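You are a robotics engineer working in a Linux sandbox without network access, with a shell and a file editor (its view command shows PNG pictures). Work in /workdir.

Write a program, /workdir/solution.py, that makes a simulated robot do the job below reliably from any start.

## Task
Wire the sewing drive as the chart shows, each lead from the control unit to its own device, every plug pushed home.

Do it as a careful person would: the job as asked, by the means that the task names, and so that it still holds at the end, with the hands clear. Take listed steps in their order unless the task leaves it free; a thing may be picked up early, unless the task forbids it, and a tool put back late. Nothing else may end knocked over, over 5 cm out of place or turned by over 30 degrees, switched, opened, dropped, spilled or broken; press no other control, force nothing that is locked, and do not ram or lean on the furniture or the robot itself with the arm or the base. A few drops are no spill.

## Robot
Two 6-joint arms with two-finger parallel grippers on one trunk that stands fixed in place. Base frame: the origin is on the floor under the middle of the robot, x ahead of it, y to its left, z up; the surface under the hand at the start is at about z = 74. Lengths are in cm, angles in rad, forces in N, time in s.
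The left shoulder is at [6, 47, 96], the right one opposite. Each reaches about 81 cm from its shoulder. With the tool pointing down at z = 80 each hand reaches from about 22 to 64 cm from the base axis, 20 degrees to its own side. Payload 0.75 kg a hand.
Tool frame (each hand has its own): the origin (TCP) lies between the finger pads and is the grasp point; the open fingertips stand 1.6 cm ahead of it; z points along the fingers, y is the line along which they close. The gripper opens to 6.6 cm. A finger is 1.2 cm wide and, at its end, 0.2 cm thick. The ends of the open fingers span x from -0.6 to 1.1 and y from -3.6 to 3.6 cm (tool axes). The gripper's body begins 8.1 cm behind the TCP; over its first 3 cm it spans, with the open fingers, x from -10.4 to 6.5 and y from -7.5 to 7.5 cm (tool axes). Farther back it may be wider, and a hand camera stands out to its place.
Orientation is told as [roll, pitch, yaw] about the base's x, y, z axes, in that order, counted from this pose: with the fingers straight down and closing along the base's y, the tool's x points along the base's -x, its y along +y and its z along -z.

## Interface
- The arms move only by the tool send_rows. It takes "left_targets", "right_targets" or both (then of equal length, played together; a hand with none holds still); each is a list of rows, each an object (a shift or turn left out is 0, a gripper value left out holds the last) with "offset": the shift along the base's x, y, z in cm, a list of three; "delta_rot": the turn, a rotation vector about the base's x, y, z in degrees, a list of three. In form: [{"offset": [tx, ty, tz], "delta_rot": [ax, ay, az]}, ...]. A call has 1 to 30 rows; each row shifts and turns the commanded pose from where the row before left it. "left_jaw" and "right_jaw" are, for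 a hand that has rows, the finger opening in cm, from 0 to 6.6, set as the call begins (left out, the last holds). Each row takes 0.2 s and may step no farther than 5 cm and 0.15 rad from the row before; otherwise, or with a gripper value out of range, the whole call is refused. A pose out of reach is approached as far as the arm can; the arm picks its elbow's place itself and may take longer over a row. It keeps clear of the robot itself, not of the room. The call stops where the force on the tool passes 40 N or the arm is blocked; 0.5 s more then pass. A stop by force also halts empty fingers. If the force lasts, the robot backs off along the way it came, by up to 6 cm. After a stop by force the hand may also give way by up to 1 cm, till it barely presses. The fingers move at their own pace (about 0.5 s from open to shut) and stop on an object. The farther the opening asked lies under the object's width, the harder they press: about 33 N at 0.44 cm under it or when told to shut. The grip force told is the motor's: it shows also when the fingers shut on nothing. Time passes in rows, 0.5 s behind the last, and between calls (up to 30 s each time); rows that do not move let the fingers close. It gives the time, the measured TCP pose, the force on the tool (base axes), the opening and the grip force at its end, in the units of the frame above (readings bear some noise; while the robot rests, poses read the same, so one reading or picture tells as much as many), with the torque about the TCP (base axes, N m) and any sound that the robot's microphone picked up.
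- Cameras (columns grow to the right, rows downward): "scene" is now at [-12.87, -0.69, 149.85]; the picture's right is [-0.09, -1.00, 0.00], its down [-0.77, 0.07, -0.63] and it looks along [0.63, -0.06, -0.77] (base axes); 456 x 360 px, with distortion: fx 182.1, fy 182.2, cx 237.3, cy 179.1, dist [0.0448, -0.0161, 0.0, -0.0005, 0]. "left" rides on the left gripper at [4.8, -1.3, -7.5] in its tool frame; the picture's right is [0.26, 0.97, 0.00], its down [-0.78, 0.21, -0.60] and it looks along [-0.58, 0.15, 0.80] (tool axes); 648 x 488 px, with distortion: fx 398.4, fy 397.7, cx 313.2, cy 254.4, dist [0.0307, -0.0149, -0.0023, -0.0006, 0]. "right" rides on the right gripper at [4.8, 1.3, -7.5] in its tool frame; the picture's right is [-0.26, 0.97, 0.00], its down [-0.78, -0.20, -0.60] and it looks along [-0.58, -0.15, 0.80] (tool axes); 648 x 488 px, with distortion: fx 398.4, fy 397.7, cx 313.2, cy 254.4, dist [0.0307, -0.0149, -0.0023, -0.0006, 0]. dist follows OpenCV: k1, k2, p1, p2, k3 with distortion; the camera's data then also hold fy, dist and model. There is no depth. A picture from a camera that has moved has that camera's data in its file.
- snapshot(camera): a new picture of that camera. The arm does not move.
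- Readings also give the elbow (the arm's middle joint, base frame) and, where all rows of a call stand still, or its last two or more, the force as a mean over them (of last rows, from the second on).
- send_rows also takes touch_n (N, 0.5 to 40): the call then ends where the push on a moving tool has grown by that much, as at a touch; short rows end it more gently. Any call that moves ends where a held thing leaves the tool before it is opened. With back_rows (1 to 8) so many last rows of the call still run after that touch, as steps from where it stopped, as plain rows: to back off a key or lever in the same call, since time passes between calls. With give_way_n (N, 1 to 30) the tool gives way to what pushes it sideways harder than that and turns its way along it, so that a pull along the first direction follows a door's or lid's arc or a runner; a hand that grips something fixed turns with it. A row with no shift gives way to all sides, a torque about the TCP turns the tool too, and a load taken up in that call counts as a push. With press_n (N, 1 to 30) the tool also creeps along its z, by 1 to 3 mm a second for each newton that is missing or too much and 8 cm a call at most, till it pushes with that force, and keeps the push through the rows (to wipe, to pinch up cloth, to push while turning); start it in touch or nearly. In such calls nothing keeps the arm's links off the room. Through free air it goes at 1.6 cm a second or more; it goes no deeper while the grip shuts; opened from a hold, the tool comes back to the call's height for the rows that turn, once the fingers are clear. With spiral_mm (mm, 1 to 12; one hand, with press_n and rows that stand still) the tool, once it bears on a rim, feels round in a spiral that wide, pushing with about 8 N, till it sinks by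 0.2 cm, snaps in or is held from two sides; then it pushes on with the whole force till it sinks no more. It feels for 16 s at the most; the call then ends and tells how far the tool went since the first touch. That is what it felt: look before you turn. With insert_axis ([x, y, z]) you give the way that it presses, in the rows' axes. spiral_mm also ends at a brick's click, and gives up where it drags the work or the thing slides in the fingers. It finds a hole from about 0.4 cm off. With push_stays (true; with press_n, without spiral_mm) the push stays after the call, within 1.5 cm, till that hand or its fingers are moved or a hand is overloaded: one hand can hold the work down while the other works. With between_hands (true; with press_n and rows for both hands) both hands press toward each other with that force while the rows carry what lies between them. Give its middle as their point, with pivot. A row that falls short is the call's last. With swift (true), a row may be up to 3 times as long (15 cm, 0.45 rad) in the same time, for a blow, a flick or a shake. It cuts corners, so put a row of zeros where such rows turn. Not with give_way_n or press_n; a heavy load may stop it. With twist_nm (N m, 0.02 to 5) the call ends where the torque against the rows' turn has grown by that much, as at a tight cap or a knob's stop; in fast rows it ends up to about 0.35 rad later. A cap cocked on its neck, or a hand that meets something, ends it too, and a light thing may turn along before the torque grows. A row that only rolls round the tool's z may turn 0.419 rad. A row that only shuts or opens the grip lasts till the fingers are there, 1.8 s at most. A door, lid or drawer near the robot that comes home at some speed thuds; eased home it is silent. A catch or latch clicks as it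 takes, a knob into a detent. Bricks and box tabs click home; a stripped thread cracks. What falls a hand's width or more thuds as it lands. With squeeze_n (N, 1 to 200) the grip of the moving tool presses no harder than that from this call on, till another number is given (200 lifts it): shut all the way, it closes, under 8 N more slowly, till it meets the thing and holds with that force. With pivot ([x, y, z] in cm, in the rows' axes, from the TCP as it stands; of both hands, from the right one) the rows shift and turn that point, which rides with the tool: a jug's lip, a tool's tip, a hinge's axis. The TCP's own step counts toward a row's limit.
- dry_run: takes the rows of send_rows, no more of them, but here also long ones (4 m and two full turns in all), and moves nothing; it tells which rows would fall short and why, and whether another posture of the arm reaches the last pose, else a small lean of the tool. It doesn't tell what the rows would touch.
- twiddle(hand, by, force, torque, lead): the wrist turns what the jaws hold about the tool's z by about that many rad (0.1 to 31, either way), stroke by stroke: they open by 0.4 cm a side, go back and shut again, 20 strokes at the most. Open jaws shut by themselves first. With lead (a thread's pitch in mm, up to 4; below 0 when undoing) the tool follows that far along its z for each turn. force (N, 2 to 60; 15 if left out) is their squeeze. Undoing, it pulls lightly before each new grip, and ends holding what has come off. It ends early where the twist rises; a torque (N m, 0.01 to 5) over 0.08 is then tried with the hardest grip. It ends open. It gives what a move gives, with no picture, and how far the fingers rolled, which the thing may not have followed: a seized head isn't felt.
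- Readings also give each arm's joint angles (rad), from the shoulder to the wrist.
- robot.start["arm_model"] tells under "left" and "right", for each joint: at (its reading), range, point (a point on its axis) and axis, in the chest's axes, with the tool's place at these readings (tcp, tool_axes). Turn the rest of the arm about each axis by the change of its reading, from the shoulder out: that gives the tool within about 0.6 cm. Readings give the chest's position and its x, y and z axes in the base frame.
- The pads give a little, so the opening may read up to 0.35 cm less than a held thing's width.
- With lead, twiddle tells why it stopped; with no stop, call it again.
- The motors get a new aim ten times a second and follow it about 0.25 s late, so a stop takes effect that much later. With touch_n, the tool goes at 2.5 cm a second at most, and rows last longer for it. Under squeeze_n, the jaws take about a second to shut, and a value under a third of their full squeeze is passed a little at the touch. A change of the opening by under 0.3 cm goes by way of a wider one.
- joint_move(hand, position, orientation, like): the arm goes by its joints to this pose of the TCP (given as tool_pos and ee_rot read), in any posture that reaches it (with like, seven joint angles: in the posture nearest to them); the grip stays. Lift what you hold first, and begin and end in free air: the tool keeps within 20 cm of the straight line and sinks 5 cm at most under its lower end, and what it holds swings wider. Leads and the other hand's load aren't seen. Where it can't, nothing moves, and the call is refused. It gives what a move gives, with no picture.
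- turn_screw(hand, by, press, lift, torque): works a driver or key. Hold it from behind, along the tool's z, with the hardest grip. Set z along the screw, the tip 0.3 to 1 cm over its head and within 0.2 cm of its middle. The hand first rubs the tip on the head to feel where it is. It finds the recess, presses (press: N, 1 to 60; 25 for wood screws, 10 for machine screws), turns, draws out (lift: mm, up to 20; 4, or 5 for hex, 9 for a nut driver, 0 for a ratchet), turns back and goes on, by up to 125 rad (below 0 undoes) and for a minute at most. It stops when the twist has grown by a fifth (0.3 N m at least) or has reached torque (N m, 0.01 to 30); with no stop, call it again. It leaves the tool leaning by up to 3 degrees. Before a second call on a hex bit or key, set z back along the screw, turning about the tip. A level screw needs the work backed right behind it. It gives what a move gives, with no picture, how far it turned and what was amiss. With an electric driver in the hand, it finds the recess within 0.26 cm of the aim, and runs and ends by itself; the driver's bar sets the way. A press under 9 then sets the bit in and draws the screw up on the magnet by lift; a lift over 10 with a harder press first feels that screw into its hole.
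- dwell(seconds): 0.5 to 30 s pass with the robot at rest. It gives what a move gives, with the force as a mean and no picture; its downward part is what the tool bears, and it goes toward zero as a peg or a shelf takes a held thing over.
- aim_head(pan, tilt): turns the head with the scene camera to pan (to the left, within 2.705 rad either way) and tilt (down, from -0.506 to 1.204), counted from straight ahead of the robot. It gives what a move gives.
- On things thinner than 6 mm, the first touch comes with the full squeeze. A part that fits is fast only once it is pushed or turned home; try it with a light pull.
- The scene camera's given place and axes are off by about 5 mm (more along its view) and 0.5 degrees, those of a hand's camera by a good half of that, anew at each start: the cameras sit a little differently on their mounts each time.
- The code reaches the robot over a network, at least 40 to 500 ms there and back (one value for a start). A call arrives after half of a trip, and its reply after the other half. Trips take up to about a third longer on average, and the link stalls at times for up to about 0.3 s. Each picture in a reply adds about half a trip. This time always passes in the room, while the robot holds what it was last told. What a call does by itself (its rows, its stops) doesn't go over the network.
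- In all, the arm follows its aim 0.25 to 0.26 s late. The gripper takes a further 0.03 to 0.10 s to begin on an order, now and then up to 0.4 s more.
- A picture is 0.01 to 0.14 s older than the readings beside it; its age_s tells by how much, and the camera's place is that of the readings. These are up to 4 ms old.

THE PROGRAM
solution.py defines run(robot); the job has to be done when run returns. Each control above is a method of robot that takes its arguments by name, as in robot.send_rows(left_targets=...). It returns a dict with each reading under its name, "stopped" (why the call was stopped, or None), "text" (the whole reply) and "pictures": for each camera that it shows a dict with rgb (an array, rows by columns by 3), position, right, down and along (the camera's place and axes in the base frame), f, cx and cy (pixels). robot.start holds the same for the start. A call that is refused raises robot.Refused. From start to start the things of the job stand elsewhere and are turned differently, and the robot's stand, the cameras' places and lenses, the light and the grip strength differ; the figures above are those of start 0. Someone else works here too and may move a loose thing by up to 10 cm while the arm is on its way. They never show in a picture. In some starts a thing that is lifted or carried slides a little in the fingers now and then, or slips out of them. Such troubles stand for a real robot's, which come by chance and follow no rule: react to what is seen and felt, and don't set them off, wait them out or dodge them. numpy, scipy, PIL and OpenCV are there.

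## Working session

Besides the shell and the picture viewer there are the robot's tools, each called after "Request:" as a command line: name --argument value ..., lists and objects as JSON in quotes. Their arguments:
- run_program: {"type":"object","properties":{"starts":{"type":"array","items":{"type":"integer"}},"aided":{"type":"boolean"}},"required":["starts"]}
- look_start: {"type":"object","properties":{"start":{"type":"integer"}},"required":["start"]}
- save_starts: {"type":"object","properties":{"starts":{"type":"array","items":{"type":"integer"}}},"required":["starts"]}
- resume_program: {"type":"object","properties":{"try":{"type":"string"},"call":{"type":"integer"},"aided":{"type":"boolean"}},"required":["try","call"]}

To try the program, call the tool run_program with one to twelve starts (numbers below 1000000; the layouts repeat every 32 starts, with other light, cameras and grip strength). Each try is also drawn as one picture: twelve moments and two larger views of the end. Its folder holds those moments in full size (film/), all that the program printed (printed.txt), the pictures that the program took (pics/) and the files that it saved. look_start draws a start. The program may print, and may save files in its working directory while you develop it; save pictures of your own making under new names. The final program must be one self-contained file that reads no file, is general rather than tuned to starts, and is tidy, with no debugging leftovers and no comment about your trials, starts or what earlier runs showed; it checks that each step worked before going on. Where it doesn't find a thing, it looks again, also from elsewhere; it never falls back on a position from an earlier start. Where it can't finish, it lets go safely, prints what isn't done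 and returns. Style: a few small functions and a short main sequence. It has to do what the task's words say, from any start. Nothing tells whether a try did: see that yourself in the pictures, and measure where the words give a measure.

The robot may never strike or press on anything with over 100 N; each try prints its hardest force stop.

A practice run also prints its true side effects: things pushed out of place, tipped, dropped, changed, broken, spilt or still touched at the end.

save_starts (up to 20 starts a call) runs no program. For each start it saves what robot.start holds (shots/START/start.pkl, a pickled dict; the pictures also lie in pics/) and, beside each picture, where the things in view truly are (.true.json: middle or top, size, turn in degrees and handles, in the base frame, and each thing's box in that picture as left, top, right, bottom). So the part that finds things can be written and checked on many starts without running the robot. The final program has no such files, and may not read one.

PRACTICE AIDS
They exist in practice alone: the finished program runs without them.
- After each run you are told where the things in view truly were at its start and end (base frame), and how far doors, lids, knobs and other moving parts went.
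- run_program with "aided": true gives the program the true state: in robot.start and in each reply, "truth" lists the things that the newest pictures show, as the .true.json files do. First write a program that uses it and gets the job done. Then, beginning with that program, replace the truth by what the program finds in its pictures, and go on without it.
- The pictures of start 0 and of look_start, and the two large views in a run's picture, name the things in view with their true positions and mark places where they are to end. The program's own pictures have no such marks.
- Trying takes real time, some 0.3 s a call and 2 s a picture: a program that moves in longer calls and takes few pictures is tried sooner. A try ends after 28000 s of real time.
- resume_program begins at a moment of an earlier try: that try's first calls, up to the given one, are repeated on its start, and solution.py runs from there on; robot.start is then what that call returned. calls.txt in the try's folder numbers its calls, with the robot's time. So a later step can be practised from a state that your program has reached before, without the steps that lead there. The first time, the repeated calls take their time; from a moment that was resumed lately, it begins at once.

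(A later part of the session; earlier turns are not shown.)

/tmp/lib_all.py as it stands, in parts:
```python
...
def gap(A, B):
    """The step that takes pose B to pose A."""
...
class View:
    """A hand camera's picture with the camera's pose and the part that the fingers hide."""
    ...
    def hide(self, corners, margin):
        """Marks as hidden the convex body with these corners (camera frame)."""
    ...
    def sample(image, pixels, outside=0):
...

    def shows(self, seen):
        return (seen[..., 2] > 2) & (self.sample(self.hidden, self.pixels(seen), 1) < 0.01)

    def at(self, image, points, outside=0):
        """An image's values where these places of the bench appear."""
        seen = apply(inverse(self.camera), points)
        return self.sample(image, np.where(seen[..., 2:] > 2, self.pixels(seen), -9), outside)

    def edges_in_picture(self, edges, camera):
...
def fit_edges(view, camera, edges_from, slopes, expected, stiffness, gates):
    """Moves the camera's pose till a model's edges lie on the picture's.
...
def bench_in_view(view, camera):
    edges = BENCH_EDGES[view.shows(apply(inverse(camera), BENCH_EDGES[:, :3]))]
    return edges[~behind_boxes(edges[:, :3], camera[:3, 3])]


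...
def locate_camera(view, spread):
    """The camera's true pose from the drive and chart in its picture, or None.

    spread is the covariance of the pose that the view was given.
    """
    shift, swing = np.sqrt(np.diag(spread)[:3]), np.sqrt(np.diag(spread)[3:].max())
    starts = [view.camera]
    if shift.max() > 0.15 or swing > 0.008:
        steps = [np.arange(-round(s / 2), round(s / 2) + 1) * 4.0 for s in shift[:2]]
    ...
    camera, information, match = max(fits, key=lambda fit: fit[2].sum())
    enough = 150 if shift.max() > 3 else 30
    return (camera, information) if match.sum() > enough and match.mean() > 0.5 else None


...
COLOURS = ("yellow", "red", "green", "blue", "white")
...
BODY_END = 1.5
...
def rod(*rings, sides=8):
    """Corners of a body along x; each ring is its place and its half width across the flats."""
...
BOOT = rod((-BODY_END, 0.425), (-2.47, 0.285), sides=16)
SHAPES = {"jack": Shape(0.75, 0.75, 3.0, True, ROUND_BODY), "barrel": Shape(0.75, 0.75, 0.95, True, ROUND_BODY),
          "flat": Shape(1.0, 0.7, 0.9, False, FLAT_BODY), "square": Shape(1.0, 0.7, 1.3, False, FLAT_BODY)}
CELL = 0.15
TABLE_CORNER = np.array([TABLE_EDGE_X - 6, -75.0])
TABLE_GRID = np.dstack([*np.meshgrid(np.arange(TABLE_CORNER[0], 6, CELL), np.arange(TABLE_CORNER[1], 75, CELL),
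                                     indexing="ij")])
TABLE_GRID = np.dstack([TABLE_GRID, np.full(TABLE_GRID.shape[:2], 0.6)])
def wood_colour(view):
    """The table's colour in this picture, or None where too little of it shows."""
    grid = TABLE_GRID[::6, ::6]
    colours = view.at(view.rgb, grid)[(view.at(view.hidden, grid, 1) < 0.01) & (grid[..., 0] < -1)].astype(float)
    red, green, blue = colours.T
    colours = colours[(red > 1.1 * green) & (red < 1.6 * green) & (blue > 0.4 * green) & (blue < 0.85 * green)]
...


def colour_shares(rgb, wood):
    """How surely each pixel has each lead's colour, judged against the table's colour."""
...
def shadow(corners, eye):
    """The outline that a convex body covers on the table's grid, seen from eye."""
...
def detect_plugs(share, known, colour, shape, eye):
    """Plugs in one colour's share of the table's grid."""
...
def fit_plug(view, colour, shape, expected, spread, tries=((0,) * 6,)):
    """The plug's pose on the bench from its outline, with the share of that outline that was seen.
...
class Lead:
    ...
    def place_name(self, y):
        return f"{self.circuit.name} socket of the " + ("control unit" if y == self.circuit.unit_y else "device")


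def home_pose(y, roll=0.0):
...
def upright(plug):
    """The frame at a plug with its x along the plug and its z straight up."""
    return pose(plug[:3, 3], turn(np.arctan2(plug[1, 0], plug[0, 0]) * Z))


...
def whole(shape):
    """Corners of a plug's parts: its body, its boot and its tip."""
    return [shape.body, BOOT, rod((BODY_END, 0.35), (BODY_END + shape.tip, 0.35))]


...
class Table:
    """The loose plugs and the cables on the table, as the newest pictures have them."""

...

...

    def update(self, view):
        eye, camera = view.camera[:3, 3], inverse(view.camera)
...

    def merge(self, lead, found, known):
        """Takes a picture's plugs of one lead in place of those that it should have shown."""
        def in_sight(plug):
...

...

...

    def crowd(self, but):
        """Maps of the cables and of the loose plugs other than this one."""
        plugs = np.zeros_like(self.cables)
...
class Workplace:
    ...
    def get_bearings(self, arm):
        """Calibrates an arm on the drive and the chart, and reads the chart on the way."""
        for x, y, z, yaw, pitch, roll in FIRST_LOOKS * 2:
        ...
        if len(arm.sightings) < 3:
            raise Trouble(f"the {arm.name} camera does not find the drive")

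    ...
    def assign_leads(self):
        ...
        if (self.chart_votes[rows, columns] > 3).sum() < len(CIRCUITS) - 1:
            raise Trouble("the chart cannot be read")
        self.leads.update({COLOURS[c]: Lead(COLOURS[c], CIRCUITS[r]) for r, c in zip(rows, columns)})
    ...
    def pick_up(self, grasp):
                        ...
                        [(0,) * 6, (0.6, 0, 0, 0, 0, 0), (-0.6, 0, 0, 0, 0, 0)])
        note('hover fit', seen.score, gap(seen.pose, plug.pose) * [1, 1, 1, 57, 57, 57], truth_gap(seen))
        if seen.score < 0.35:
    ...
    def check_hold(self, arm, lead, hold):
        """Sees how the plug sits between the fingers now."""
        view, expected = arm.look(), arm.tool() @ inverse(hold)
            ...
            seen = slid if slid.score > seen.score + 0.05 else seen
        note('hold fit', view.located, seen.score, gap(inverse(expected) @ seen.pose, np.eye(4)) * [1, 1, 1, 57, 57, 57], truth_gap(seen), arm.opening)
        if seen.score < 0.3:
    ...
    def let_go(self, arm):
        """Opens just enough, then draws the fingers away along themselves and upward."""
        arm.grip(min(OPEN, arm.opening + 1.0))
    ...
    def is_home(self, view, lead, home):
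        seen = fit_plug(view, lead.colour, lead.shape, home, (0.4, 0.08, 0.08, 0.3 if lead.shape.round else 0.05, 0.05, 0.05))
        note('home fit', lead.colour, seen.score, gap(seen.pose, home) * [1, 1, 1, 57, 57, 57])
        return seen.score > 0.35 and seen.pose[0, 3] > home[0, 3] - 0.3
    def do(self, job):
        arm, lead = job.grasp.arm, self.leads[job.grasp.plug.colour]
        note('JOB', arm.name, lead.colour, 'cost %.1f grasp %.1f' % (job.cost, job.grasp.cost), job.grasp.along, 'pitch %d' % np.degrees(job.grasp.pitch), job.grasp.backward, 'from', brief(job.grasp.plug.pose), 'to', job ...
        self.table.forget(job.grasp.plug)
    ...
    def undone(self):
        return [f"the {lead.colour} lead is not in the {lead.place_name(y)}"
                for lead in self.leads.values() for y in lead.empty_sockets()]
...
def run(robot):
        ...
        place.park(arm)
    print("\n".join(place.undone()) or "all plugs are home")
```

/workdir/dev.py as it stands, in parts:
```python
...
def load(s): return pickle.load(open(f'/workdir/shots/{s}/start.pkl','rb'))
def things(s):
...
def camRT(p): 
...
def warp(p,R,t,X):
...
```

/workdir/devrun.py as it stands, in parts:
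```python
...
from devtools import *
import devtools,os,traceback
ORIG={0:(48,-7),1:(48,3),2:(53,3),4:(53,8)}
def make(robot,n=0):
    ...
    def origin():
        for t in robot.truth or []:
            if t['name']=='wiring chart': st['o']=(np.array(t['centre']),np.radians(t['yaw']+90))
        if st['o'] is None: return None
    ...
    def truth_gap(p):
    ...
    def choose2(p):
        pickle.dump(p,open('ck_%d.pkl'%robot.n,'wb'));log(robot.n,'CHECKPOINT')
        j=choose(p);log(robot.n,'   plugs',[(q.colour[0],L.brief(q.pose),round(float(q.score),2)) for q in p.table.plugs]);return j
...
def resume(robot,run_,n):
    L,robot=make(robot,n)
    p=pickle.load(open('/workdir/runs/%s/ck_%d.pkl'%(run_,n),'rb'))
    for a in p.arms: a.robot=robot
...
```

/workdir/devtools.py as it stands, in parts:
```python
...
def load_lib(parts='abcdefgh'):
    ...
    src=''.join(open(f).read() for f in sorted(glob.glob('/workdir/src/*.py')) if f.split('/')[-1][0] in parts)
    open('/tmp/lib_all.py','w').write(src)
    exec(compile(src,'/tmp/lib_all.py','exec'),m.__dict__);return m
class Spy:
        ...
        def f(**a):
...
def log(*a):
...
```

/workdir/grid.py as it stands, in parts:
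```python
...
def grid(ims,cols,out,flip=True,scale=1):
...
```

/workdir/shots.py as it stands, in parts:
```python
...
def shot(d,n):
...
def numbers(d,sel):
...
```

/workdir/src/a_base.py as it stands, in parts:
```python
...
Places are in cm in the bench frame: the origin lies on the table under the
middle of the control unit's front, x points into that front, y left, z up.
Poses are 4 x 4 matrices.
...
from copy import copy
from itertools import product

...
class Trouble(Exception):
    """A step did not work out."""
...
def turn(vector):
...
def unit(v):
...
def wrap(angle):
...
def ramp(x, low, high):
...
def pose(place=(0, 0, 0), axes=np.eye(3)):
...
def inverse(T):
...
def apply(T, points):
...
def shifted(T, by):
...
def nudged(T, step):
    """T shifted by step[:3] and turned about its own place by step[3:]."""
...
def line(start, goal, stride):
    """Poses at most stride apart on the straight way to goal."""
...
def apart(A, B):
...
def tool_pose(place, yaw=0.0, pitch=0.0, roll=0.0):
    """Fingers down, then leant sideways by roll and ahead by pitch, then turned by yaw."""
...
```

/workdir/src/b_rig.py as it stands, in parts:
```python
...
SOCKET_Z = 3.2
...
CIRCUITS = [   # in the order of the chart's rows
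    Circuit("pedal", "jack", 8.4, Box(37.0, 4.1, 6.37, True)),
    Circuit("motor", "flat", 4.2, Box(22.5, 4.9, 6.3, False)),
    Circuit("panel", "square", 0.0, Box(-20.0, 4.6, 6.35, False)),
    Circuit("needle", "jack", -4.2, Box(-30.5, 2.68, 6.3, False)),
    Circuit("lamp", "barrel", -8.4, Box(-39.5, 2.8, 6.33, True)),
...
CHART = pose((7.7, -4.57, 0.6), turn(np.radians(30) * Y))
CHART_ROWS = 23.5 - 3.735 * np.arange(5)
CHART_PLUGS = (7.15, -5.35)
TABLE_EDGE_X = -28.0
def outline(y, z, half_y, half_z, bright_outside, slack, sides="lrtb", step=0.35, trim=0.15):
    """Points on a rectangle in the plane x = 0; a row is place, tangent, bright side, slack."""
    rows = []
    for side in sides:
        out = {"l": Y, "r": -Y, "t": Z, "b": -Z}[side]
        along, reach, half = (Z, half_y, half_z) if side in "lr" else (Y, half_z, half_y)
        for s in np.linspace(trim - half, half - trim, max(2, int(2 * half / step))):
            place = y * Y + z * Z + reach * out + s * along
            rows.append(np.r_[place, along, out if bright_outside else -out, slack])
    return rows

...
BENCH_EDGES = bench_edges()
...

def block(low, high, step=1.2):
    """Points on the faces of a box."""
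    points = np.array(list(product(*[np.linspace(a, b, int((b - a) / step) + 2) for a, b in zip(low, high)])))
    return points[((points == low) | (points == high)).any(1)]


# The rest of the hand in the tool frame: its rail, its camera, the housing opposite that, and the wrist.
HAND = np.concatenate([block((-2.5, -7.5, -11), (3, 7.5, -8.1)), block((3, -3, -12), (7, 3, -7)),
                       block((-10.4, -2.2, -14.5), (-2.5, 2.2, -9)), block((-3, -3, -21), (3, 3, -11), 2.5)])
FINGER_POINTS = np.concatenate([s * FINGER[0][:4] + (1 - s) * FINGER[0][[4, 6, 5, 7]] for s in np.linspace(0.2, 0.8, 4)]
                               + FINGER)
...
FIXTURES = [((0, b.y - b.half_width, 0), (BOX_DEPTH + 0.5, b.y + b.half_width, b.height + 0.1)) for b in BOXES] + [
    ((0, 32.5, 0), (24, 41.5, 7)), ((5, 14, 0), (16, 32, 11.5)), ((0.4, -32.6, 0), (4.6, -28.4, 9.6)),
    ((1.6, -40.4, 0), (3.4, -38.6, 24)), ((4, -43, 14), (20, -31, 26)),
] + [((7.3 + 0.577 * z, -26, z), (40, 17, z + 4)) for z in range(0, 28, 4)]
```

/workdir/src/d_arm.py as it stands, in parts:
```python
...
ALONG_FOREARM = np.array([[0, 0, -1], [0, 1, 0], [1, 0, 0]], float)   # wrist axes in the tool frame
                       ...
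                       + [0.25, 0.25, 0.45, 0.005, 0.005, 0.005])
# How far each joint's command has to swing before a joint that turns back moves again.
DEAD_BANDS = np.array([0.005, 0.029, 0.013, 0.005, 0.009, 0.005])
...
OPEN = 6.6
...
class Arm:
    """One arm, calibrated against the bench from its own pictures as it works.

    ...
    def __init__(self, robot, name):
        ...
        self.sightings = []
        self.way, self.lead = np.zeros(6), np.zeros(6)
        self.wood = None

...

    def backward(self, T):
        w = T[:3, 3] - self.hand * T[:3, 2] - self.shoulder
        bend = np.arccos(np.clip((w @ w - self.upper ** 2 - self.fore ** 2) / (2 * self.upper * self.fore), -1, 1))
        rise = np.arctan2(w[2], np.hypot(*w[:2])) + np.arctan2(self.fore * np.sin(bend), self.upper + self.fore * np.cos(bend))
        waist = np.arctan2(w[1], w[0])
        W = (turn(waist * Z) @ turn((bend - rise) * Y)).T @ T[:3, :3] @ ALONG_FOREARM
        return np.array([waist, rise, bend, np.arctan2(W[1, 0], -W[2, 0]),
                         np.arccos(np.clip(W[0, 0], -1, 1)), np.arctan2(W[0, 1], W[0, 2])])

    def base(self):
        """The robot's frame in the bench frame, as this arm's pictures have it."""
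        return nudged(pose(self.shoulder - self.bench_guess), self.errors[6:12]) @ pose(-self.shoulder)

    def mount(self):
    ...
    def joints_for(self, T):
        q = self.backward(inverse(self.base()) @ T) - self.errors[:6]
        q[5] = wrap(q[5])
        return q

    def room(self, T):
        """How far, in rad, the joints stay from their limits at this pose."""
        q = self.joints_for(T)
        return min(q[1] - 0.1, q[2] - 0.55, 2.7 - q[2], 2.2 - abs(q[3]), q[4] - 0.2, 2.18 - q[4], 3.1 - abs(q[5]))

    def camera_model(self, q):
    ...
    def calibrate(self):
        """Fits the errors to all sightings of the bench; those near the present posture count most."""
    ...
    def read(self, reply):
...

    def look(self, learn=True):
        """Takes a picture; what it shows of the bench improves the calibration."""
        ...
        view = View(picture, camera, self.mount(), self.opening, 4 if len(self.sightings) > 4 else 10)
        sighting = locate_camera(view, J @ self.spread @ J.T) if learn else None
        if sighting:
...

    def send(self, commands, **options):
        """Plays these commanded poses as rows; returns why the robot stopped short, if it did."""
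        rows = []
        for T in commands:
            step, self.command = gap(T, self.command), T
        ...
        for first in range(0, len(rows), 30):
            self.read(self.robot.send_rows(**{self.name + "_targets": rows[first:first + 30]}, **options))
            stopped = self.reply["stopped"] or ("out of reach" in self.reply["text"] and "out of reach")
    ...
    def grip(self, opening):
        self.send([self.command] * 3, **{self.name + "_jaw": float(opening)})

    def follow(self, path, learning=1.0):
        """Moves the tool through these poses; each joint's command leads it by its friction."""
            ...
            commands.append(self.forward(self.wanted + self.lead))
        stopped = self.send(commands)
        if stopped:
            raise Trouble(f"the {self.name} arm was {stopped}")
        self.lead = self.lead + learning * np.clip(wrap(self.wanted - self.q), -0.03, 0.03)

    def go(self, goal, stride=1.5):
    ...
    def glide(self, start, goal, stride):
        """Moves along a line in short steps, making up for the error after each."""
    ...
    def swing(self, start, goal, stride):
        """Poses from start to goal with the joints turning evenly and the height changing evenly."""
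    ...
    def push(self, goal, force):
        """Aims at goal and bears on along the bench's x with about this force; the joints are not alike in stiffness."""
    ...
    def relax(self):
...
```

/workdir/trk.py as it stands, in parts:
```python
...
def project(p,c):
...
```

```bash
cd /workdir; python3 - <<'E'
from dev import *
ims=[]
for s in range(16):
    T=things(s)
    ch=[t for t in T if t['name']=='wiring chart']
    o=np.array(ch[0]['centre'])*[1,1,0]+[-17.4,4.5,74] if ch else np.array([50,0,74])
    print(s,o[:2],'' if ch else '?',' '.join('%s(%.0f,%.0f|%.0f)'%(t['name'][0],*(np.array(t['centre'])-o)[:2],(t['yaw']+270)%360-180) for t in sorted(T,key=lambda t:t['name']) if t['name'].endswith('plug')))
    p=load(s)['pictures']['scene'];R,t=camRT(p)
    xs,ys=np.meshgrid(np.arange(8,-32,-0.16),np.arange(58,-58,-0.16),indexing='ij')
    im=warp(p,R,t,np.dstack([xs,ys,0*xs+0.3])+o)[...,::-1].copy();cv2.putText(im,str(s),(5,25),0,.8,(255,255,0),2);ims.append(im)
cv2.imwrite('v/a.png',np.vstack([np.hstack(ims[i:i+2]) for i in range(0,12,2)]))
E
free -m; nproc
```

```text
0 [47.5 -7. ]  b(-6,12|-123) b(-2,10|-123) g(-20,45|100) g(-16,46|100) r(-22,-23|116) r(-19,-22|115) w(-10,0|52) w(-7,-2|52) y(-11,-30|-98) y(-8,-30|-98)
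1 [47.5  3. ]  b(-13,14|-99) b(-10,14|-96) g(-10,44|73) g(-7,43|74) r(-17,-8|73) r(-11,-8|94) w(-16,2|92) w(-12,2|92) y(-6,-36|-67) y(-2,-36|-66)
2 [52.5  3. ]  b(-9,14|-68) b(-6,15|-68) g(-22,40|72) g(-19,39|72) r(-11,-9|113) r(-7,-8|113) w(-21,7|103) w(-18,8|103) y(-10,-39|-95) y(-6,-39|-95)
3 [50  0] ? b(-9,18|-110) b(-5,17|-110) g(-14,40|105) g(-10,41|105) r(-21,-22|97) r(-18,-22|97) w(-21,4|116) w(-18,5|116) y(-4,-37|-98) y(-0,-37|-98)
4 [52.5  8. ]  b(-13,20|-72) b(-10,21|-72) g(-10,49|103) g(-6,49|103) r(-11,-10|83) r(-7,-10|79) w(-20,0|59) w(-16,-2|59) y(-7,-43|-68) y(-4,-41|-73)
5 [52.5 -2. ]  b(-7,9|-66) b(-3,11|-66) g(-14,47|106) g(-11,48|106) r(-14,-8|77) r(-11,-9|74) w(-22,1|112) w(-19,2|112) y(-12,-38|-90) y(-8,-38|-91)
6 [50  0] ? b(-10,18|-89) b(-6,18|-89) g(-21,26|75) g(-18,25|75) r(-18,-28|89) r(-14,-28|89) w(-11,-2|103) w(-8,-2|103) y(-6,-31|-93) y(-2,-32|-92)
7 [46.7 -0.1]  b(-7,26|-65) b(-3,27|-65) g(-14,46|85) g(-10,46|85) r(-22,-16|118) r(-19,-14|118) w(-16,8|99) w(-13,9|95) y(-6,-27|-52) y(-3,-24|-52)
8 [52.5  3. ]  b(-6,12|-90) b(-2,14|-99) g(-14,45|100) g(-10,49|110) r(-14,-9|83) r(-11,-10|84) w(-24,13|106) w(-20,14|106) y(-9,-24|-56) y(-6,-22|-56)
9 [ 47.5 -12. ]  b(-8,20|-77) b(-5,21|-77) g(-22,26|126) g(-18,29|126) r(-13,-8|67) r(-10,-9|67) w(-9,4|68) w(-5,3|68) y(-6,-27|-64) y(-2,-25|-64)
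10 [50  0] ? b(-15,12|-85) b(-12,13|-79) g(-20,40|109) g(-16,39|111) r(-16,-28|101) r(-13,-27|100) w(-6,7|55) w(-3,4|55) y(-8,-28|-108) y(-4,-29|-108)
11 [50  0] ? b(-12,17|-112) b(-8,16|-112) g(-17,46|81) g(-13,45|81) r(-18,-12|99) r(-14,-11|99) w(-9,6|122) w(-6,8|122) y(-4,-15|-107) y(0,-16|-107)
12 [47.5 -2. ]  b(-7,19|-63) b(-3,21|-63) g(-15,32|90) g(-11,32|90) r(-23,-21|112) r(-19,-20|111) w(-16,-3|64) w(-12,-5|64) y(-8,-35|-68) y(-5,-34|-68)
13 [47.5  3. ]  b(-10,15|-52) b(-7,18|-52) g(-19,47|116) g(-16,48|115) r(-11,-8|63) r(-7,-10|63) w(-15,4|111) w(-11,6|111) y(-15,-32|-106) y(-11,-33|-106)
14 [47.7 -6.1]  b(-12,17|-86) b(-8,17|-86) g(-22,33|82) g(-18,32|82) r(-23,-21|88) r(-19,-21|88) w(-15,3|102) w(-11,4|102) y(-11,-43|-95) y(-7,-43|-95)
15 [ 47.5 -12. ]  b(-20,13|-107) b(-16,11|-114) g(-15,41|91) g(-8,40|89) r(-8,-10|84) r(-6,-10|89) w(-14,4|69) w(-11,3|69) y(-9,-36|-73) y(-5,-35|-78)
               total        used        free      shared  buff/cache   available
Mem:            3987         373        3537          13         295        3613
Swap:              0           0           0
2
```

View /workdir/v/a.png

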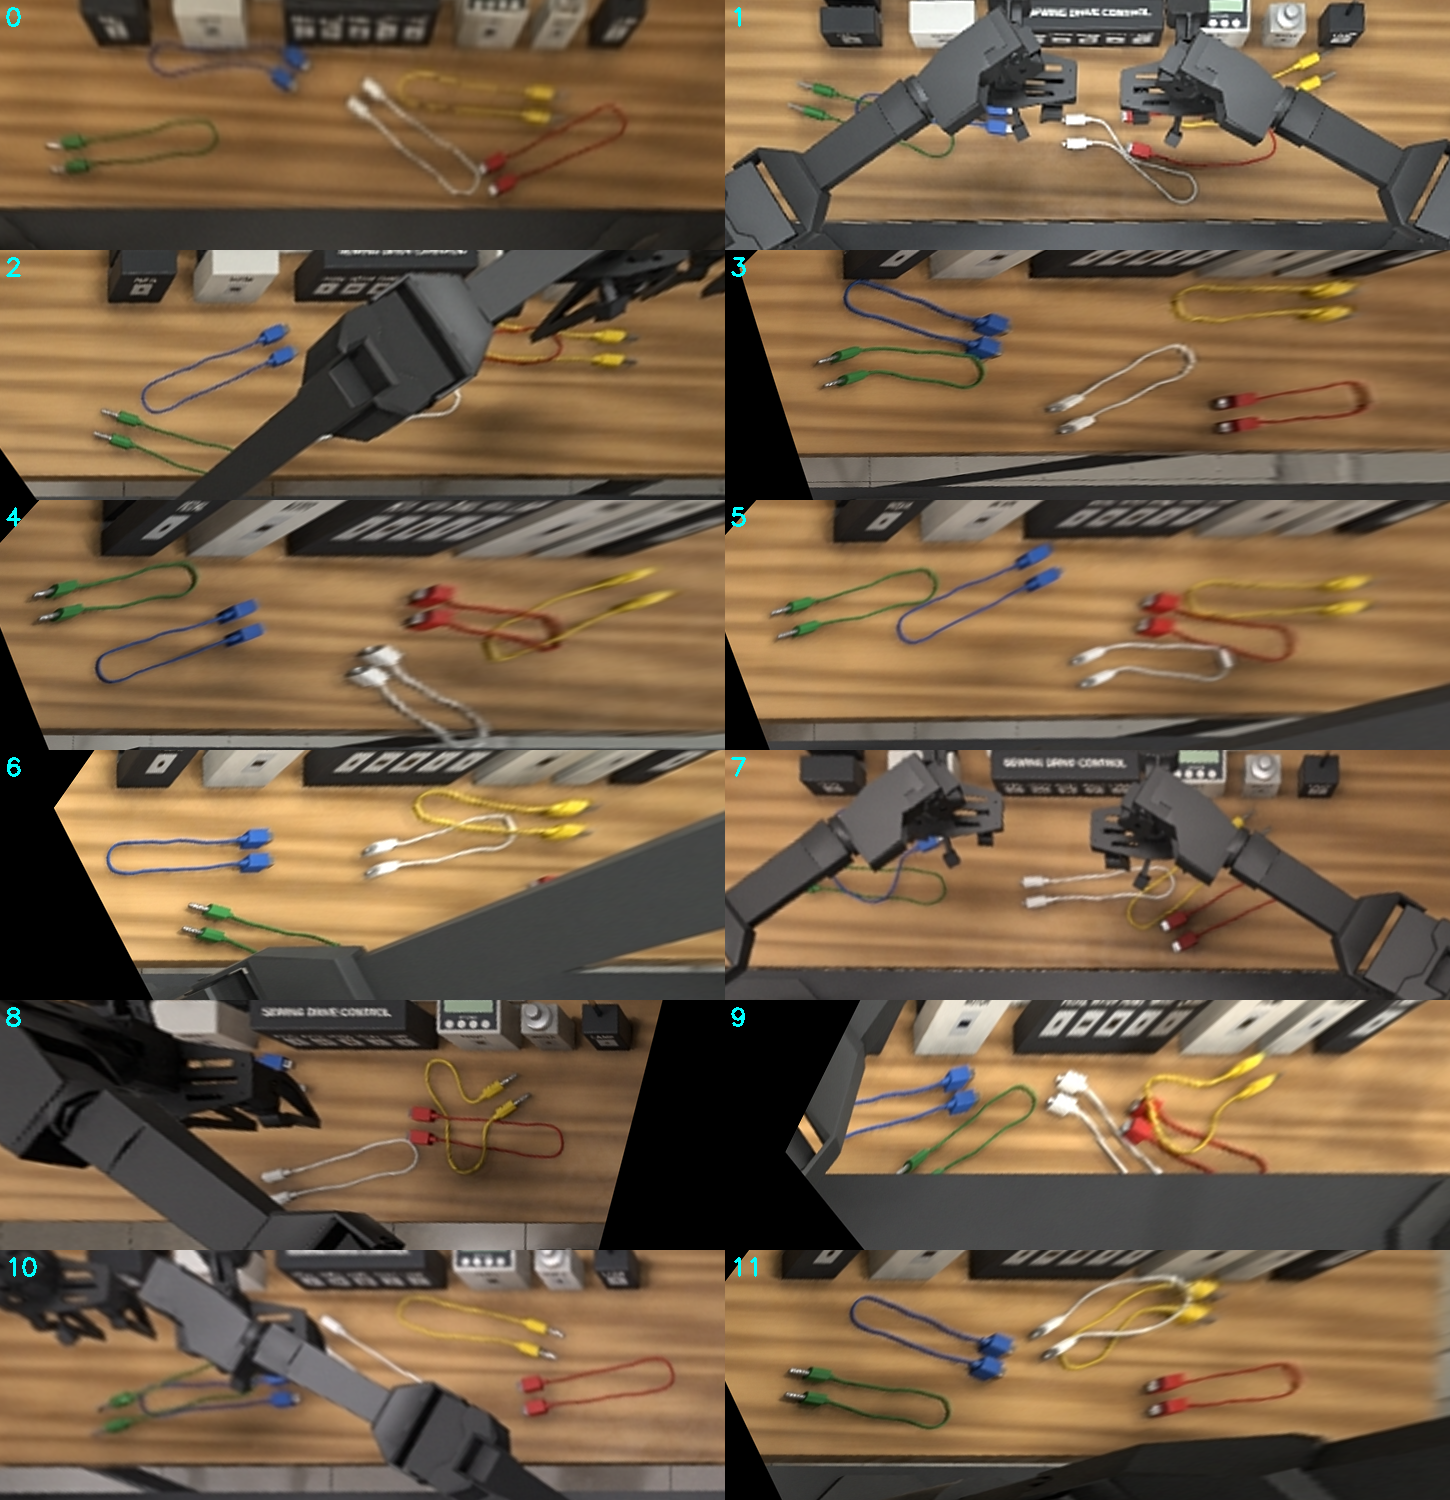

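```bash
cd /workdir; cat > t13.py <<'E'
from devtools import *
import shots as S,dev,cProfile,pstats
L=load_lib();L.note=lambda *a:None
m=dev.load(2)['arm_model']['right'];print(m['range'],m['at'])
p=pickle.load(open('runs/013_start2/ck_527.pkl','rb'));d='runs/013_start2/'
s=S.shot(d,544);print('q at 544',s['q'])
a=p.arms[1]
for n in S.numbers(d,'39-540'):
    s=S.shot(d,n)
    if s['tool'][0,3]<-11 or abs(L.wrap(np.arctan2(s['tool'][1,0],s['tool'][0,0])-np.pi))>0.5: continue
    v=L.View(s['pic'],s['camera'],s['mount'],s['opening'])
    st=np.linalg.inv(np.diag([0.1]*3+[0.004]*3)**2*2)
    c,I,mt=L.fit_edges(v,v.camera,lambda c:L.bench_in_view(v,c),v.slopes,v.camera,st,(8,6,4,3,2,1.5,1.2,1.2))
    print(n,s['name'],s['tool'][:3,3],len(mt),'%.0f %.2f'%(mt.sum(),mt.mean()),L.gap(c,v.camera)*[1,1,1,57,57,57])
pr=cProfile.Profile();pr.enable()
s=S.shot(d,258);v=L.View(s['pic'],s['camera'],s['mount'],s['opening'])
L.locate_camera(v,np.diag([0.05]*3+[0.002]*3)**2);a.calibrate();w=L.wood_colour(v);v.shares=L.colour_shares(v.rgb,w);p.table.update(v)
L.fit_plug(v,'blue',L.SHAPES['square'],L.home_pose(0),(0.4,.08,.08,.05,.05,.05))
pr.disable();pstats.Stats(pr).sort_stats('cumtime').print_stats(22)
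E
python3 t13.py 2>&1 | cut -c1-150; python3 shots.py 013 90,233,335,338,444,447,504,507,544 3 0.7
```

```text
[[-3.05433, 3.05433], [-1.81514, 1.22173], [0.0, 0.0], [0.03491, 3.10669], [-3.05433, 3.05433], [-1.8326, 2.19911], [-3.05433, 3.05433]] [0.91054, 0.3
q at 544 [1.02 0.35 0.63 0.04 1.56 0.01]
50 right [-8.41 -7.87  7.61] 283 215 0.76 [-0.   -0.04  0.    0.02 -0.    0.09]
53 right [-5.46 -8.5   4.76] 147 112 0.76 [-0.   -0.03 -0.    0.03 -0.04  0.09]
71 right [-4.26 -8.39  8.49] 296 242 0.82 [-0.02 -0.03  0.01  0.04  0.    0.09]
87 right [ -7.67 -38.39   7.79] 83 48 0.58 [-0.01 -0.    0.    0.04 -0.   -0.02]
90 right [ -5.78 -38.95   4.  ] 16 6 0.37 [ 0.   -0.    0.02  0.01 -0.02 -0.01]
106 right [ -4.25 -38.11   8.11] 106 67 0.63 [ 0.    0.    0.01  0.01  0.01 -0.01]
121 left [-9.64 -0.44  6.22] 139 89 0.64 [-0.01  0.02  0.02  0.    0.05 -0.03]
124 left [-6.1  -0.08  4.24] 109 66 0.61 [-0.05 -0.01  0.05  0.02  0.11  0.02]
140 left [-4.5   0.16  7.87] 318 236 0.74 [-0.    0.01  0.02  0.03  0.07  0.04]
154 left [-9.91 -3.94  6.43] 83 60 0.73 [ 0.    0.04  0.01 -0.03  0.   -0.03]
157 left [-7.52 -3.82  4.25] 48 36 0.75 [-0.02  0.01  0.01 -0.08 -0.02  0.01]
179 left [-4.31 -3.53  7.87] 285 185 0.65 [ 0.01 -0.01  0.02  0.02  0.07  0.01]
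182 left [-10.97  11.36  18.64] 191 155 0.81 [ 0.02 -0.01  0.02  0.    0.02  0.02]
194 right [ -7.5  -19.82   8.22] 245 139 0.57 [-0.01  0.01  0.02 -0.01  0.02 -0.03]
197 right [ -6.07 -19.83   4.06] 106 73 0.68 [-0.01 -0.02 -0.01  0.01 -0.02  0.09]
212 right [ -4.25 -19.74   8.42] 236 158 0.67 [0.   0.01 0.03 0.   0.04 0.06]
230 right [-10.14 -29.58   7.76] 117 59 0.51 [ 0.07 -0.04 -0.02  0.05 -0.01 -0.02]
233 right [ -7.83 -30.05   4.24] 72 27 0.38 [ 0.01 -0.01  0.    0.03 -0.01  0.  ]
255 right [ -4.29 -29.18   8.04] 158 72 0.45 [-0.05  0.    0.02  0.01  0.01 -0.01]
335 left [-7.   22.72  7.38] 31 24 0.78 [ 0.   -0.02  0.   -0.02 -0.01 -0.02]
338 left [-4.96 22.5   4.36] 35 29 0.82 [ 0.02 -0.02 -0.   -0.02 -0.03 -0.02]
355 left [-1.98 22.33  8.74] 128 75 0.58 [ 0.   -0.    0.05 -0.03  0.12 -0.03]
390 left [-7.73  4.34  7.39] 66 39 0.60 [ 0.02  0.01 -0.03  0.03 -0.01 -0.02]
393 left [-5.09  4.33  4.24] 35 29 0.84 [-0.01 -0.01  0.01  0.    0.   -0.01]
409 left [-2.96  4.01  8.89] 234 145 0.62 [ 0.01 -0.    0.02 -0.01  0.08 -0.  ]
444 left [-8.87  8.75  7.53] 29 22 0.77 [ 0.01 -0.02  0.   -0.02 -0.03 -0.03]
447 left [-6.96  8.92  4.29] 27 18 0.67 [-0.   -0.04 -0.01 -0.04  0.01 -0.01]
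468 left [-6.73  8.77  4.17] 17 14 0.80 [-0.   -0.01  0.    0.01  0.   -0.01]
497 left [-9.1   8.35  4.52] 62 58 0.93 [ 0.03  0.   -0.01  0.03 -0.01 -0.03]
504 left [-8.98  8.51  7.16] 28 22 0.79 [ 0.02  0.02 -0.   -0.01  0.03 -0.08]
507 left [-6.78  8.26  4.33] 20 15 0.76 [-0.01 -0.   -0.01 -0.01  0.02  0.01]
527 left [-2.48  8.14  8.42] 221 115 0.52 [-0.    0.01  0.01  0.    0.05 -0.01]
         144116 function calls in 2.061 seconds

   Ordered by: cumulative time
   List reduced from 223 to 22 due to restriction <22>

   ncalls  tottime  percall  cumtime  percall filename:lineno(function)
        1    0.044    0.044    1.397    1.397 /tmp/lib_all.py:781(update)
        8    0.053    0.007    0.723    0.090 /tmp/lib_all.py:245(at)
       77    0.500    0.006    0.549    0.007 /tmp/lib_all.py:216(pixels)
        5    0.014    0.003    0.516    0.103 /tmp/lib_all.py:452(detect_plugs)
        4    0.030    0.008    0.482    0.120 /tmp/lib_all.py:438(match_plug)
        1    0.018    0.018    0.299    0.299 /tmp/lib_all.py:514(fit_plug)
        2    0.033    0.016    0.299    0.149 /tmp/lib_all.py:260(fit_edges)
      252    0.036    0.000    0.225    0.001 /tmp/lib_all.py:425(plug_template)
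      252    0.189    0.001    0.189    0.001 {matchTemplate}
        8    0.000    0.000    0.184    0.023 /tmp/lib_all.py:531(<lambda>)
        8    0.012    0.001    0.184    0.023 /tmp/lib_all.py:496(plug_edges)
        1    0.014    0.014    0.181    0.181 /tmp/lib_all.py:632(calibrate)
       16    0.024    0.002    0.157    0.010 /tmp/lib_all.py:473(silhouette)
      928    0.147    0.000    0.147    0.000 /tmp/lib_all.py:57(apply)
      756    0.026    0.000    0.101    0.000 /tmp/lib_all.py:427(mask)
       13    0.023    0.002    0.098    0.008 /tmp/lib_all.py:227(hide)
       88    0.007    0.000    0.092    0.001 /tmp/lib_all.py:619(camera_model)
        1    0.000    0.000    0.081    0.081 /tmp/lib_all.py:339(locate_camera)
      104    0.003    0.000    0.068    0.001 /tmp/lib_all.py:70(gap)
     4699    0.065    0.000    0.065    0.000 {method 'reduce' of 'numpy.ufunc' objects}
      104    0.022    0.000    0.058    0.001 /tmp/lib_all.py:31(turn_of)
```

View /workdir/v/a.png

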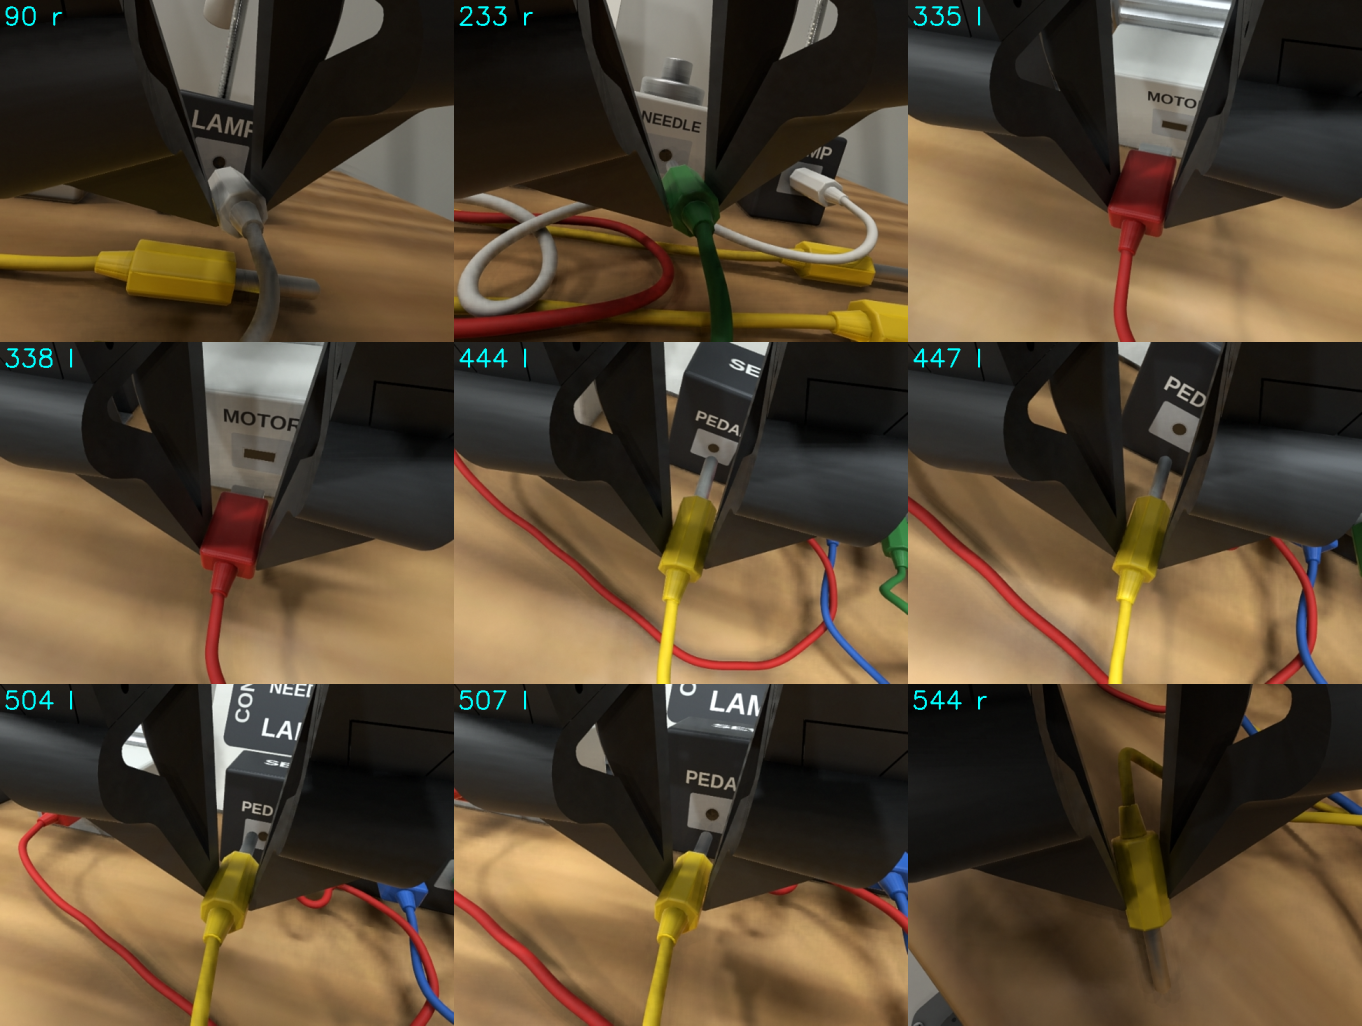

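```bash
cd /workdir; cp -r src src_v1; python3 - <<'E'
import re
def sub(f,a,b):
    s=open(f).read();assert s.count(a)==1,(f,a,s.count(a));open(f,'w').write(s.replace(a,b))
sub('src/a_base.py','from itertools import product','from itertools import combinations, permutations, product')
sub('src/b_rig.py',''']




def block''',''']


def block''')
sub('src/c_view.py','''    def at(self, image, points, outside=0):
        """An image's values where these places of the bench appear."""
        seen = apply(inverse(self.camera), points)
        return self.sample(image, np.where(seen[..., 2:] > 2, self.pixels(seen), -9), outside)
''','''    def project(self, points):
        """The pixels at which these places of the bench appear, and whether they are in sight."""
        seen = apply(inverse(self.camera), points)
        pixels = np.where(seen[..., 2:] > 2, self.pixels(seen), -9)
        return pixels, self.sample(self.hidden, pixels, 1) < 0.01
''')
sub('src/c_view.py','''    def shows(self, seen):
        return (seen[..., 2] > 2) & (self.sample(self.hidden, self.pixels(seen), 1) < 0.01)

''','')
sub('src/c_view.py','''    def project(self, points):
        """The pixels at which these places of the bench appear, and whether they are in sight."""
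        seen = apply(inverse(self.camera), points)
''','''    def project(self, points, camera=None):
        """The pixels at which these places of the bench appear, and whether they are in sight."""
        seen = apply(inverse(self.camera if camera is None else camera), points)
''')
sub('src/c_view.py','edges = BENCH_EDGES[view.shows(apply(inverse(camera), BENCH_EDGES[:, :3]))]','edges = BENCH_EDGES[view.project(BENCH_EDGES[:, :3], camera)[1]]')
sub('src/c_view.py','''    enough = 150 if shift.max() > 3 else 30
''','''    enough = 150 if shift.max() > 3 else 30 if len(starts) > 1 else 13
''')
sub('src/ce_plugs.py','''    colours = view.at(view.rgb, grid)[(view.at(view.hidden, grid, 1) < 0.01) & (grid[..., 0] < -1)].astype(float)
''','''    pixels, shown = view.project(grid)
    colours = view.sample(view.rgb, pixels)[shown & (grid[..., 0] < -1)].astype(float)
''')
sub('src/ce_plugs.py','''    rows = []
    for a, b in zip(rim, np.roll(rim, 1, axis=0)):
        count = int(np.linalg.norm(b - a) / 0.1)
        for s in (np.arange(count) + 0.5) / max(count, 1):
            place = a + s * (b - a)
            rows.append(np.r_[place, unit(b - a), unit(corners.mean(0) - place), 0.01])
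    return np.array(rows).reshape(-1, 10)
''','''    sides = np.roll(rim, 1, axis=0) - rim
    counts = (np.linalg.norm(sides, axis=1) / 0.1).astype(int)
    side = np.repeat(np.arange(len(rim)), counts)
    share = (np.arange(len(side)) - (np.cumsum(counts) - counts)[side] + 0.5) / counts[side]
    places = rim[side] + share[:, None] * sides[side]
    return np.c_[places, unit(sides[side]), unit(corners.mean(0) - places), np.full(len(side), 0.01)]
''')
sub('src/d_arm.py','''    def backward(self, T):
        w = T[:3, 3] - self.hand * T[:3, 2] - self.shoulder
        bend = np.arccos(np.clip((w @ w - self.upper ** 2 - self.fore ** 2) / (2 * self.upper * self.fore), -1, 1))
        rise = np.arctan2(w[2], np.hypot(*w[:2])) + np.arctan2(self.fore * np.sin(bend), self.upper + self.fore * np.cos(bend))
        waist = np.arctan2(w[1], w[0])
        W = (turn(waist * Z) @ turn((bend - rise) * Y)).T @ T[:3, :3] @ ALONG_FOREARM
        return np.array([waist, rise, bend, np.arctan2(W[1, 0], -W[2, 0]),
                         np.arccos(np.clip(W[0, 0], -1, 1)), np.arctan2(W[0, 1], W[0, 2])])
''','''    def backward(self, T):
        """The joints for a pose in the robot's frame, or for a stack of poses."""
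        x, y, z = np.moveaxis(T[..., :3, 3] - self.hand * T[..., :3, 2] - self.shoulder, -1, 0)
        cosine = (x * x + y * y + z * z - self.upper ** 2 - self.fore ** 2) / (2 * self.upper * self.fore)
        waist, bend = np.arctan2(y, x), np.arccos(np.clip(cosine, -1, 1))
        rise = np.arctan2(z, np.hypot(x, y)) + np.arctan2(self.fore * np.sin(bend), self.upper + self.fore * np.cos(bend))
        along = np.stack([np.cos(waist), np.sin(waist), np.tan(rise - bend)], -1) * np.cos(rise - bend)[..., None]
        across = np.stack([-np.sin(waist), np.cos(waist), 0 * waist], -1)
        W = np.stack([along, across, np.cross(along, across)], -2) @ T[..., :3, :3] @ ALONG_FOREARM
        return np.stack([waist, rise, bend, np.arctan2(W[..., 1, 0], -W[..., 2, 0]),
                         np.arccos(np.clip(W[..., 0, 0], -1, 1)), np.arctan2(W[..., 0, 1], W[..., 0, 2])], -1)
''')
sub('src/d_arm.py','''        q[5] = wrap(q[5])
''','''        q[..., 5] = wrap(q[..., 5])
''')
sub('src/d_arm.py','''        q = self.joints_for(T)
        return min(q[1] - 0.1, q[2] - 0.55, 2.7 - q[2], 2.2 - abs(q[3]), q[4] - 0.2, 2.18 - q[4], 3.1 - abs(q[5]))
''','''        q = self.joints_for(T)
        return np.minimum(q - JOINT_RANGES[0], JOINT_RANGES[1] - q).min(-1)
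''')
sub('src/d_arm.py','''# How far each joint's command''','''JOINT_RANGES = np.array([[-3.0, 0.1, 0.55, -2.2, 0.2, -3.04], [3.0, 2.0, 2.7, 2.2, 2.18, 3.04]])
# How far each joint's command''')
sub('src/d_arm.py','''        self.way, self.lead = np.zeros(6), np.zeros(6)
        self.wood''','''        self.wanted, self.way, self.lead = self.q, np.zeros(6), np.zeros(6)
        self.wood''')
sub('src/d_arm.py','''    def look(self, learn=True):''','''    def holds(self):
        return self.opening > 0.2 and self.reply[self.name + "_grip_force"] > 5

    def look(self):''')
sub('src/d_arm.py','''J @ self.spread @ J.T) if learn else None''','''J @ self.spread @ J.T)''')
sub('src/d_arm.py','''    def send(self, commands, **options):
        """Plays these commanded poses as rows; returns why the robot stopped short, if it did."""
        rows = []
''','''    def send(self, commands, opening=None):
        """Plays these commanded poses as rows; returns why the robot stopped short, if it did."""
        rows, jaw = [], {} if opening is None else {self.name + "_jaw": float(opening)}
''')
sub('src/d_arm.py','rows[first:first + 30]}, **options))','rows[first:first + 30]}, **jaw))')
sub('src/d_arm.py','''        self.send([self.command] * 3, **{self.name + "_jaw": float(opening)})

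    def follow(self, path, learning=1.0):''','''        self.send([self.command] * 3, opening)

    def follow(self, path, learning=1.0, opening=None):''')
sub('src/d_arm.py','''        stopped = self.send(commands)
        if stopped:
            raise Trouble(f"the {self.name} arm was {stopped}")
''','''        stopped = self.send(commands, opening)
        if stopped or apart(self.tool(), path[-1]) > 3.5:
            raise Trouble(f"the {self.name} arm fell short: {stopped or 'something holds it back'}")
''')
E
cat > src/e_table.py <<'E'
# ---------------------------------------------------------------- what lies on the table

class Lead:
    """A lead, the sockets that it belongs in (by their y), and those in which its plugs are home."""

    def __init__(self, colour, circuit):
        self.colour, self.circuit, self.shape = colour, circuit, SHAPES[circuit.kind]
        self.home = set()

    def empty_sockets(self):
        return [y for y in (self.circuit.unit_y, self.circuit.device.y) if y not in self.home]

    def place_name(self, y):
        return f"{self.circuit.name} socket of the " + ("control unit" if y == self.circuit.unit_y else "device")


def home_pose(y, roll=0.0):
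    return pose((-BODY_END, y, SOCKET_Z), turn(roll * X))


def upright(plug):
    """The frame at a plug with its x along the plug and its z straight up."""
    return pose(plug[:3, 3], turn(np.arctan2(plug[1, 0], plug[0, 0]) * Z))


def on_its_side(plug, shape):
    return not shape.round and abs(plug[2, 1]) > 0.7


def whole(shape):
    """Corners of a plug's parts: its body, its boot and its tip."""
    return [shape.body, BOOT, rod((BODY_END, 0.35), (BODY_END + shape.tip, 0.35))]


def cells_of(points):
    return np.round((points[..., :2] - TABLE_CORNER) / CELL).astype(np.int32)[..., ::-1]


def covered(image, frames, along, across, step=CELL):
    """The marked area of a map in two strips, on either side of the x axis of a frame or of a stack of them."""
    xs, ys = np.arange(*along, step), np.arange(*across, step)
    xs, ys = [grid.ravel() for grid in np.meshgrid(xs, np.r_[ys, -ys])]
    points = np.swapaxes(frames[..., [0, 1, 3]] @ np.array([xs, ys, np.ones_like(xs)]), -1, -2)
    values = View.sample(image, cells_of(points).reshape(-1, len(xs), 2))
    return values.sum(1).reshape(frames.shape[:-2]) * step ** 2


class Table:
    """The loose plugs and the cables on the table, as the newest pictures have them."""

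    def __init__(self, leads):
        self.leads = leads
        self.cables = {colour: np.zeros(TABLE_GRID.shape[:2], bool) for colour in COLOURS}
        self.plugs = []
        self.disturb()

    def disturb(self):
        """From now on, nothing counts as freshly seen."""
        self.fresh, self.seen = [], np.zeros(TABLE_GRID.shape[:2], np.float32)

    def is_fresh(self, plug):
        return any(plug is p for p in self.fresh)

    def forget(self, plug):
        self.plugs = [p for p in self.plugs if p is not plug]

    def loose(self, lead):
        return [p for p in self.plugs if p.colour == lead.colour]

    def update(self, view):
        eye, camera = view.camera[:3, 3], inverse(view.camera)
        for lead in self.leads.values():
            for y in lead.home:
                view.hide(apply(camera @ home_pose(y), np.r_[lead.shape.body, BOOT]), 3)
        rays = eye - TABLE_GRID
        pixels, known = view.project(TABLE_GRID)
        known &= (TABLE_GRID[..., 0] < -0.4) & (np.hypot(rays[..., 0], rays[..., 1]) < 1.5 * rays[..., 2])
        shares = {colour: view.sample(view.shares[colour], pixels) for colour in COLOURS}
        shares["white"] *= (TABLE_GRID[..., 0] > TABLE_EDGE_X + 0.8) & (np.abs(TABLE_GRID[..., 1]) < 60)
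        anything = np.max(list(shares.values()), axis=0)
        for colour, lead in self.leads.items():
            share = shares[colour]
            if lead.empty_sockets():
                found = detect_plugs(share, known & (anything < share + 0.5), colour, lead.shape, eye)
                self.merge(lead, found, known)
                for plug, part in product(found, (1.08 * lead.shape.body, BOOT)):
                    cv2.fillConvexPoly(share, cells_of(shadow(apply(plug.pose, part), eye)), 0)
            self.cables[colour][known] = share[known] > 0.6
        self.seen[known] = 1

    def merge(self, lead, found, known):
        """Takes a picture's plugs of one lead in place of those that it should have shown."""
        def in_sight(plug):
            columns, rows = cells_of(apply(plug.pose, 1.3 * lead.shape.body)).T
            return known[np.clip(rows, 0, len(known) - 1), np.clip(columns, 0, known.shape[1] - 1)].all()

        old = [p for p in self.loose(lead)
               if not in_sight(p) or (self.is_fresh(p) and any(apart(p.pose, f.pose) < 1.5 for f in found))]
        self.fresh += found
        kept = []
        for plug in sorted(found + old, key=lambda p: -p.score - 0.25 * self.is_fresh(p)):
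            if all(apart(plug.pose, p.pose) > 1.5 for p in kept):
                kept.append(plug)
        self.plugs = [p for p in self.plugs if p.colour != lead.colour] + kept[:len(lead.empty_sockets())]

    def crowd(self, but):
        """Maps of the cables and of the loose plugs other than this one."""
        cables = np.any(list(self.cables.values()), axis=0).astype(np.float32)
        plugs = np.zeros_like(cables)
        for plug in self.plugs:
            for part in whole(self.leads[plug.colour].shape) if plug is not but else ():
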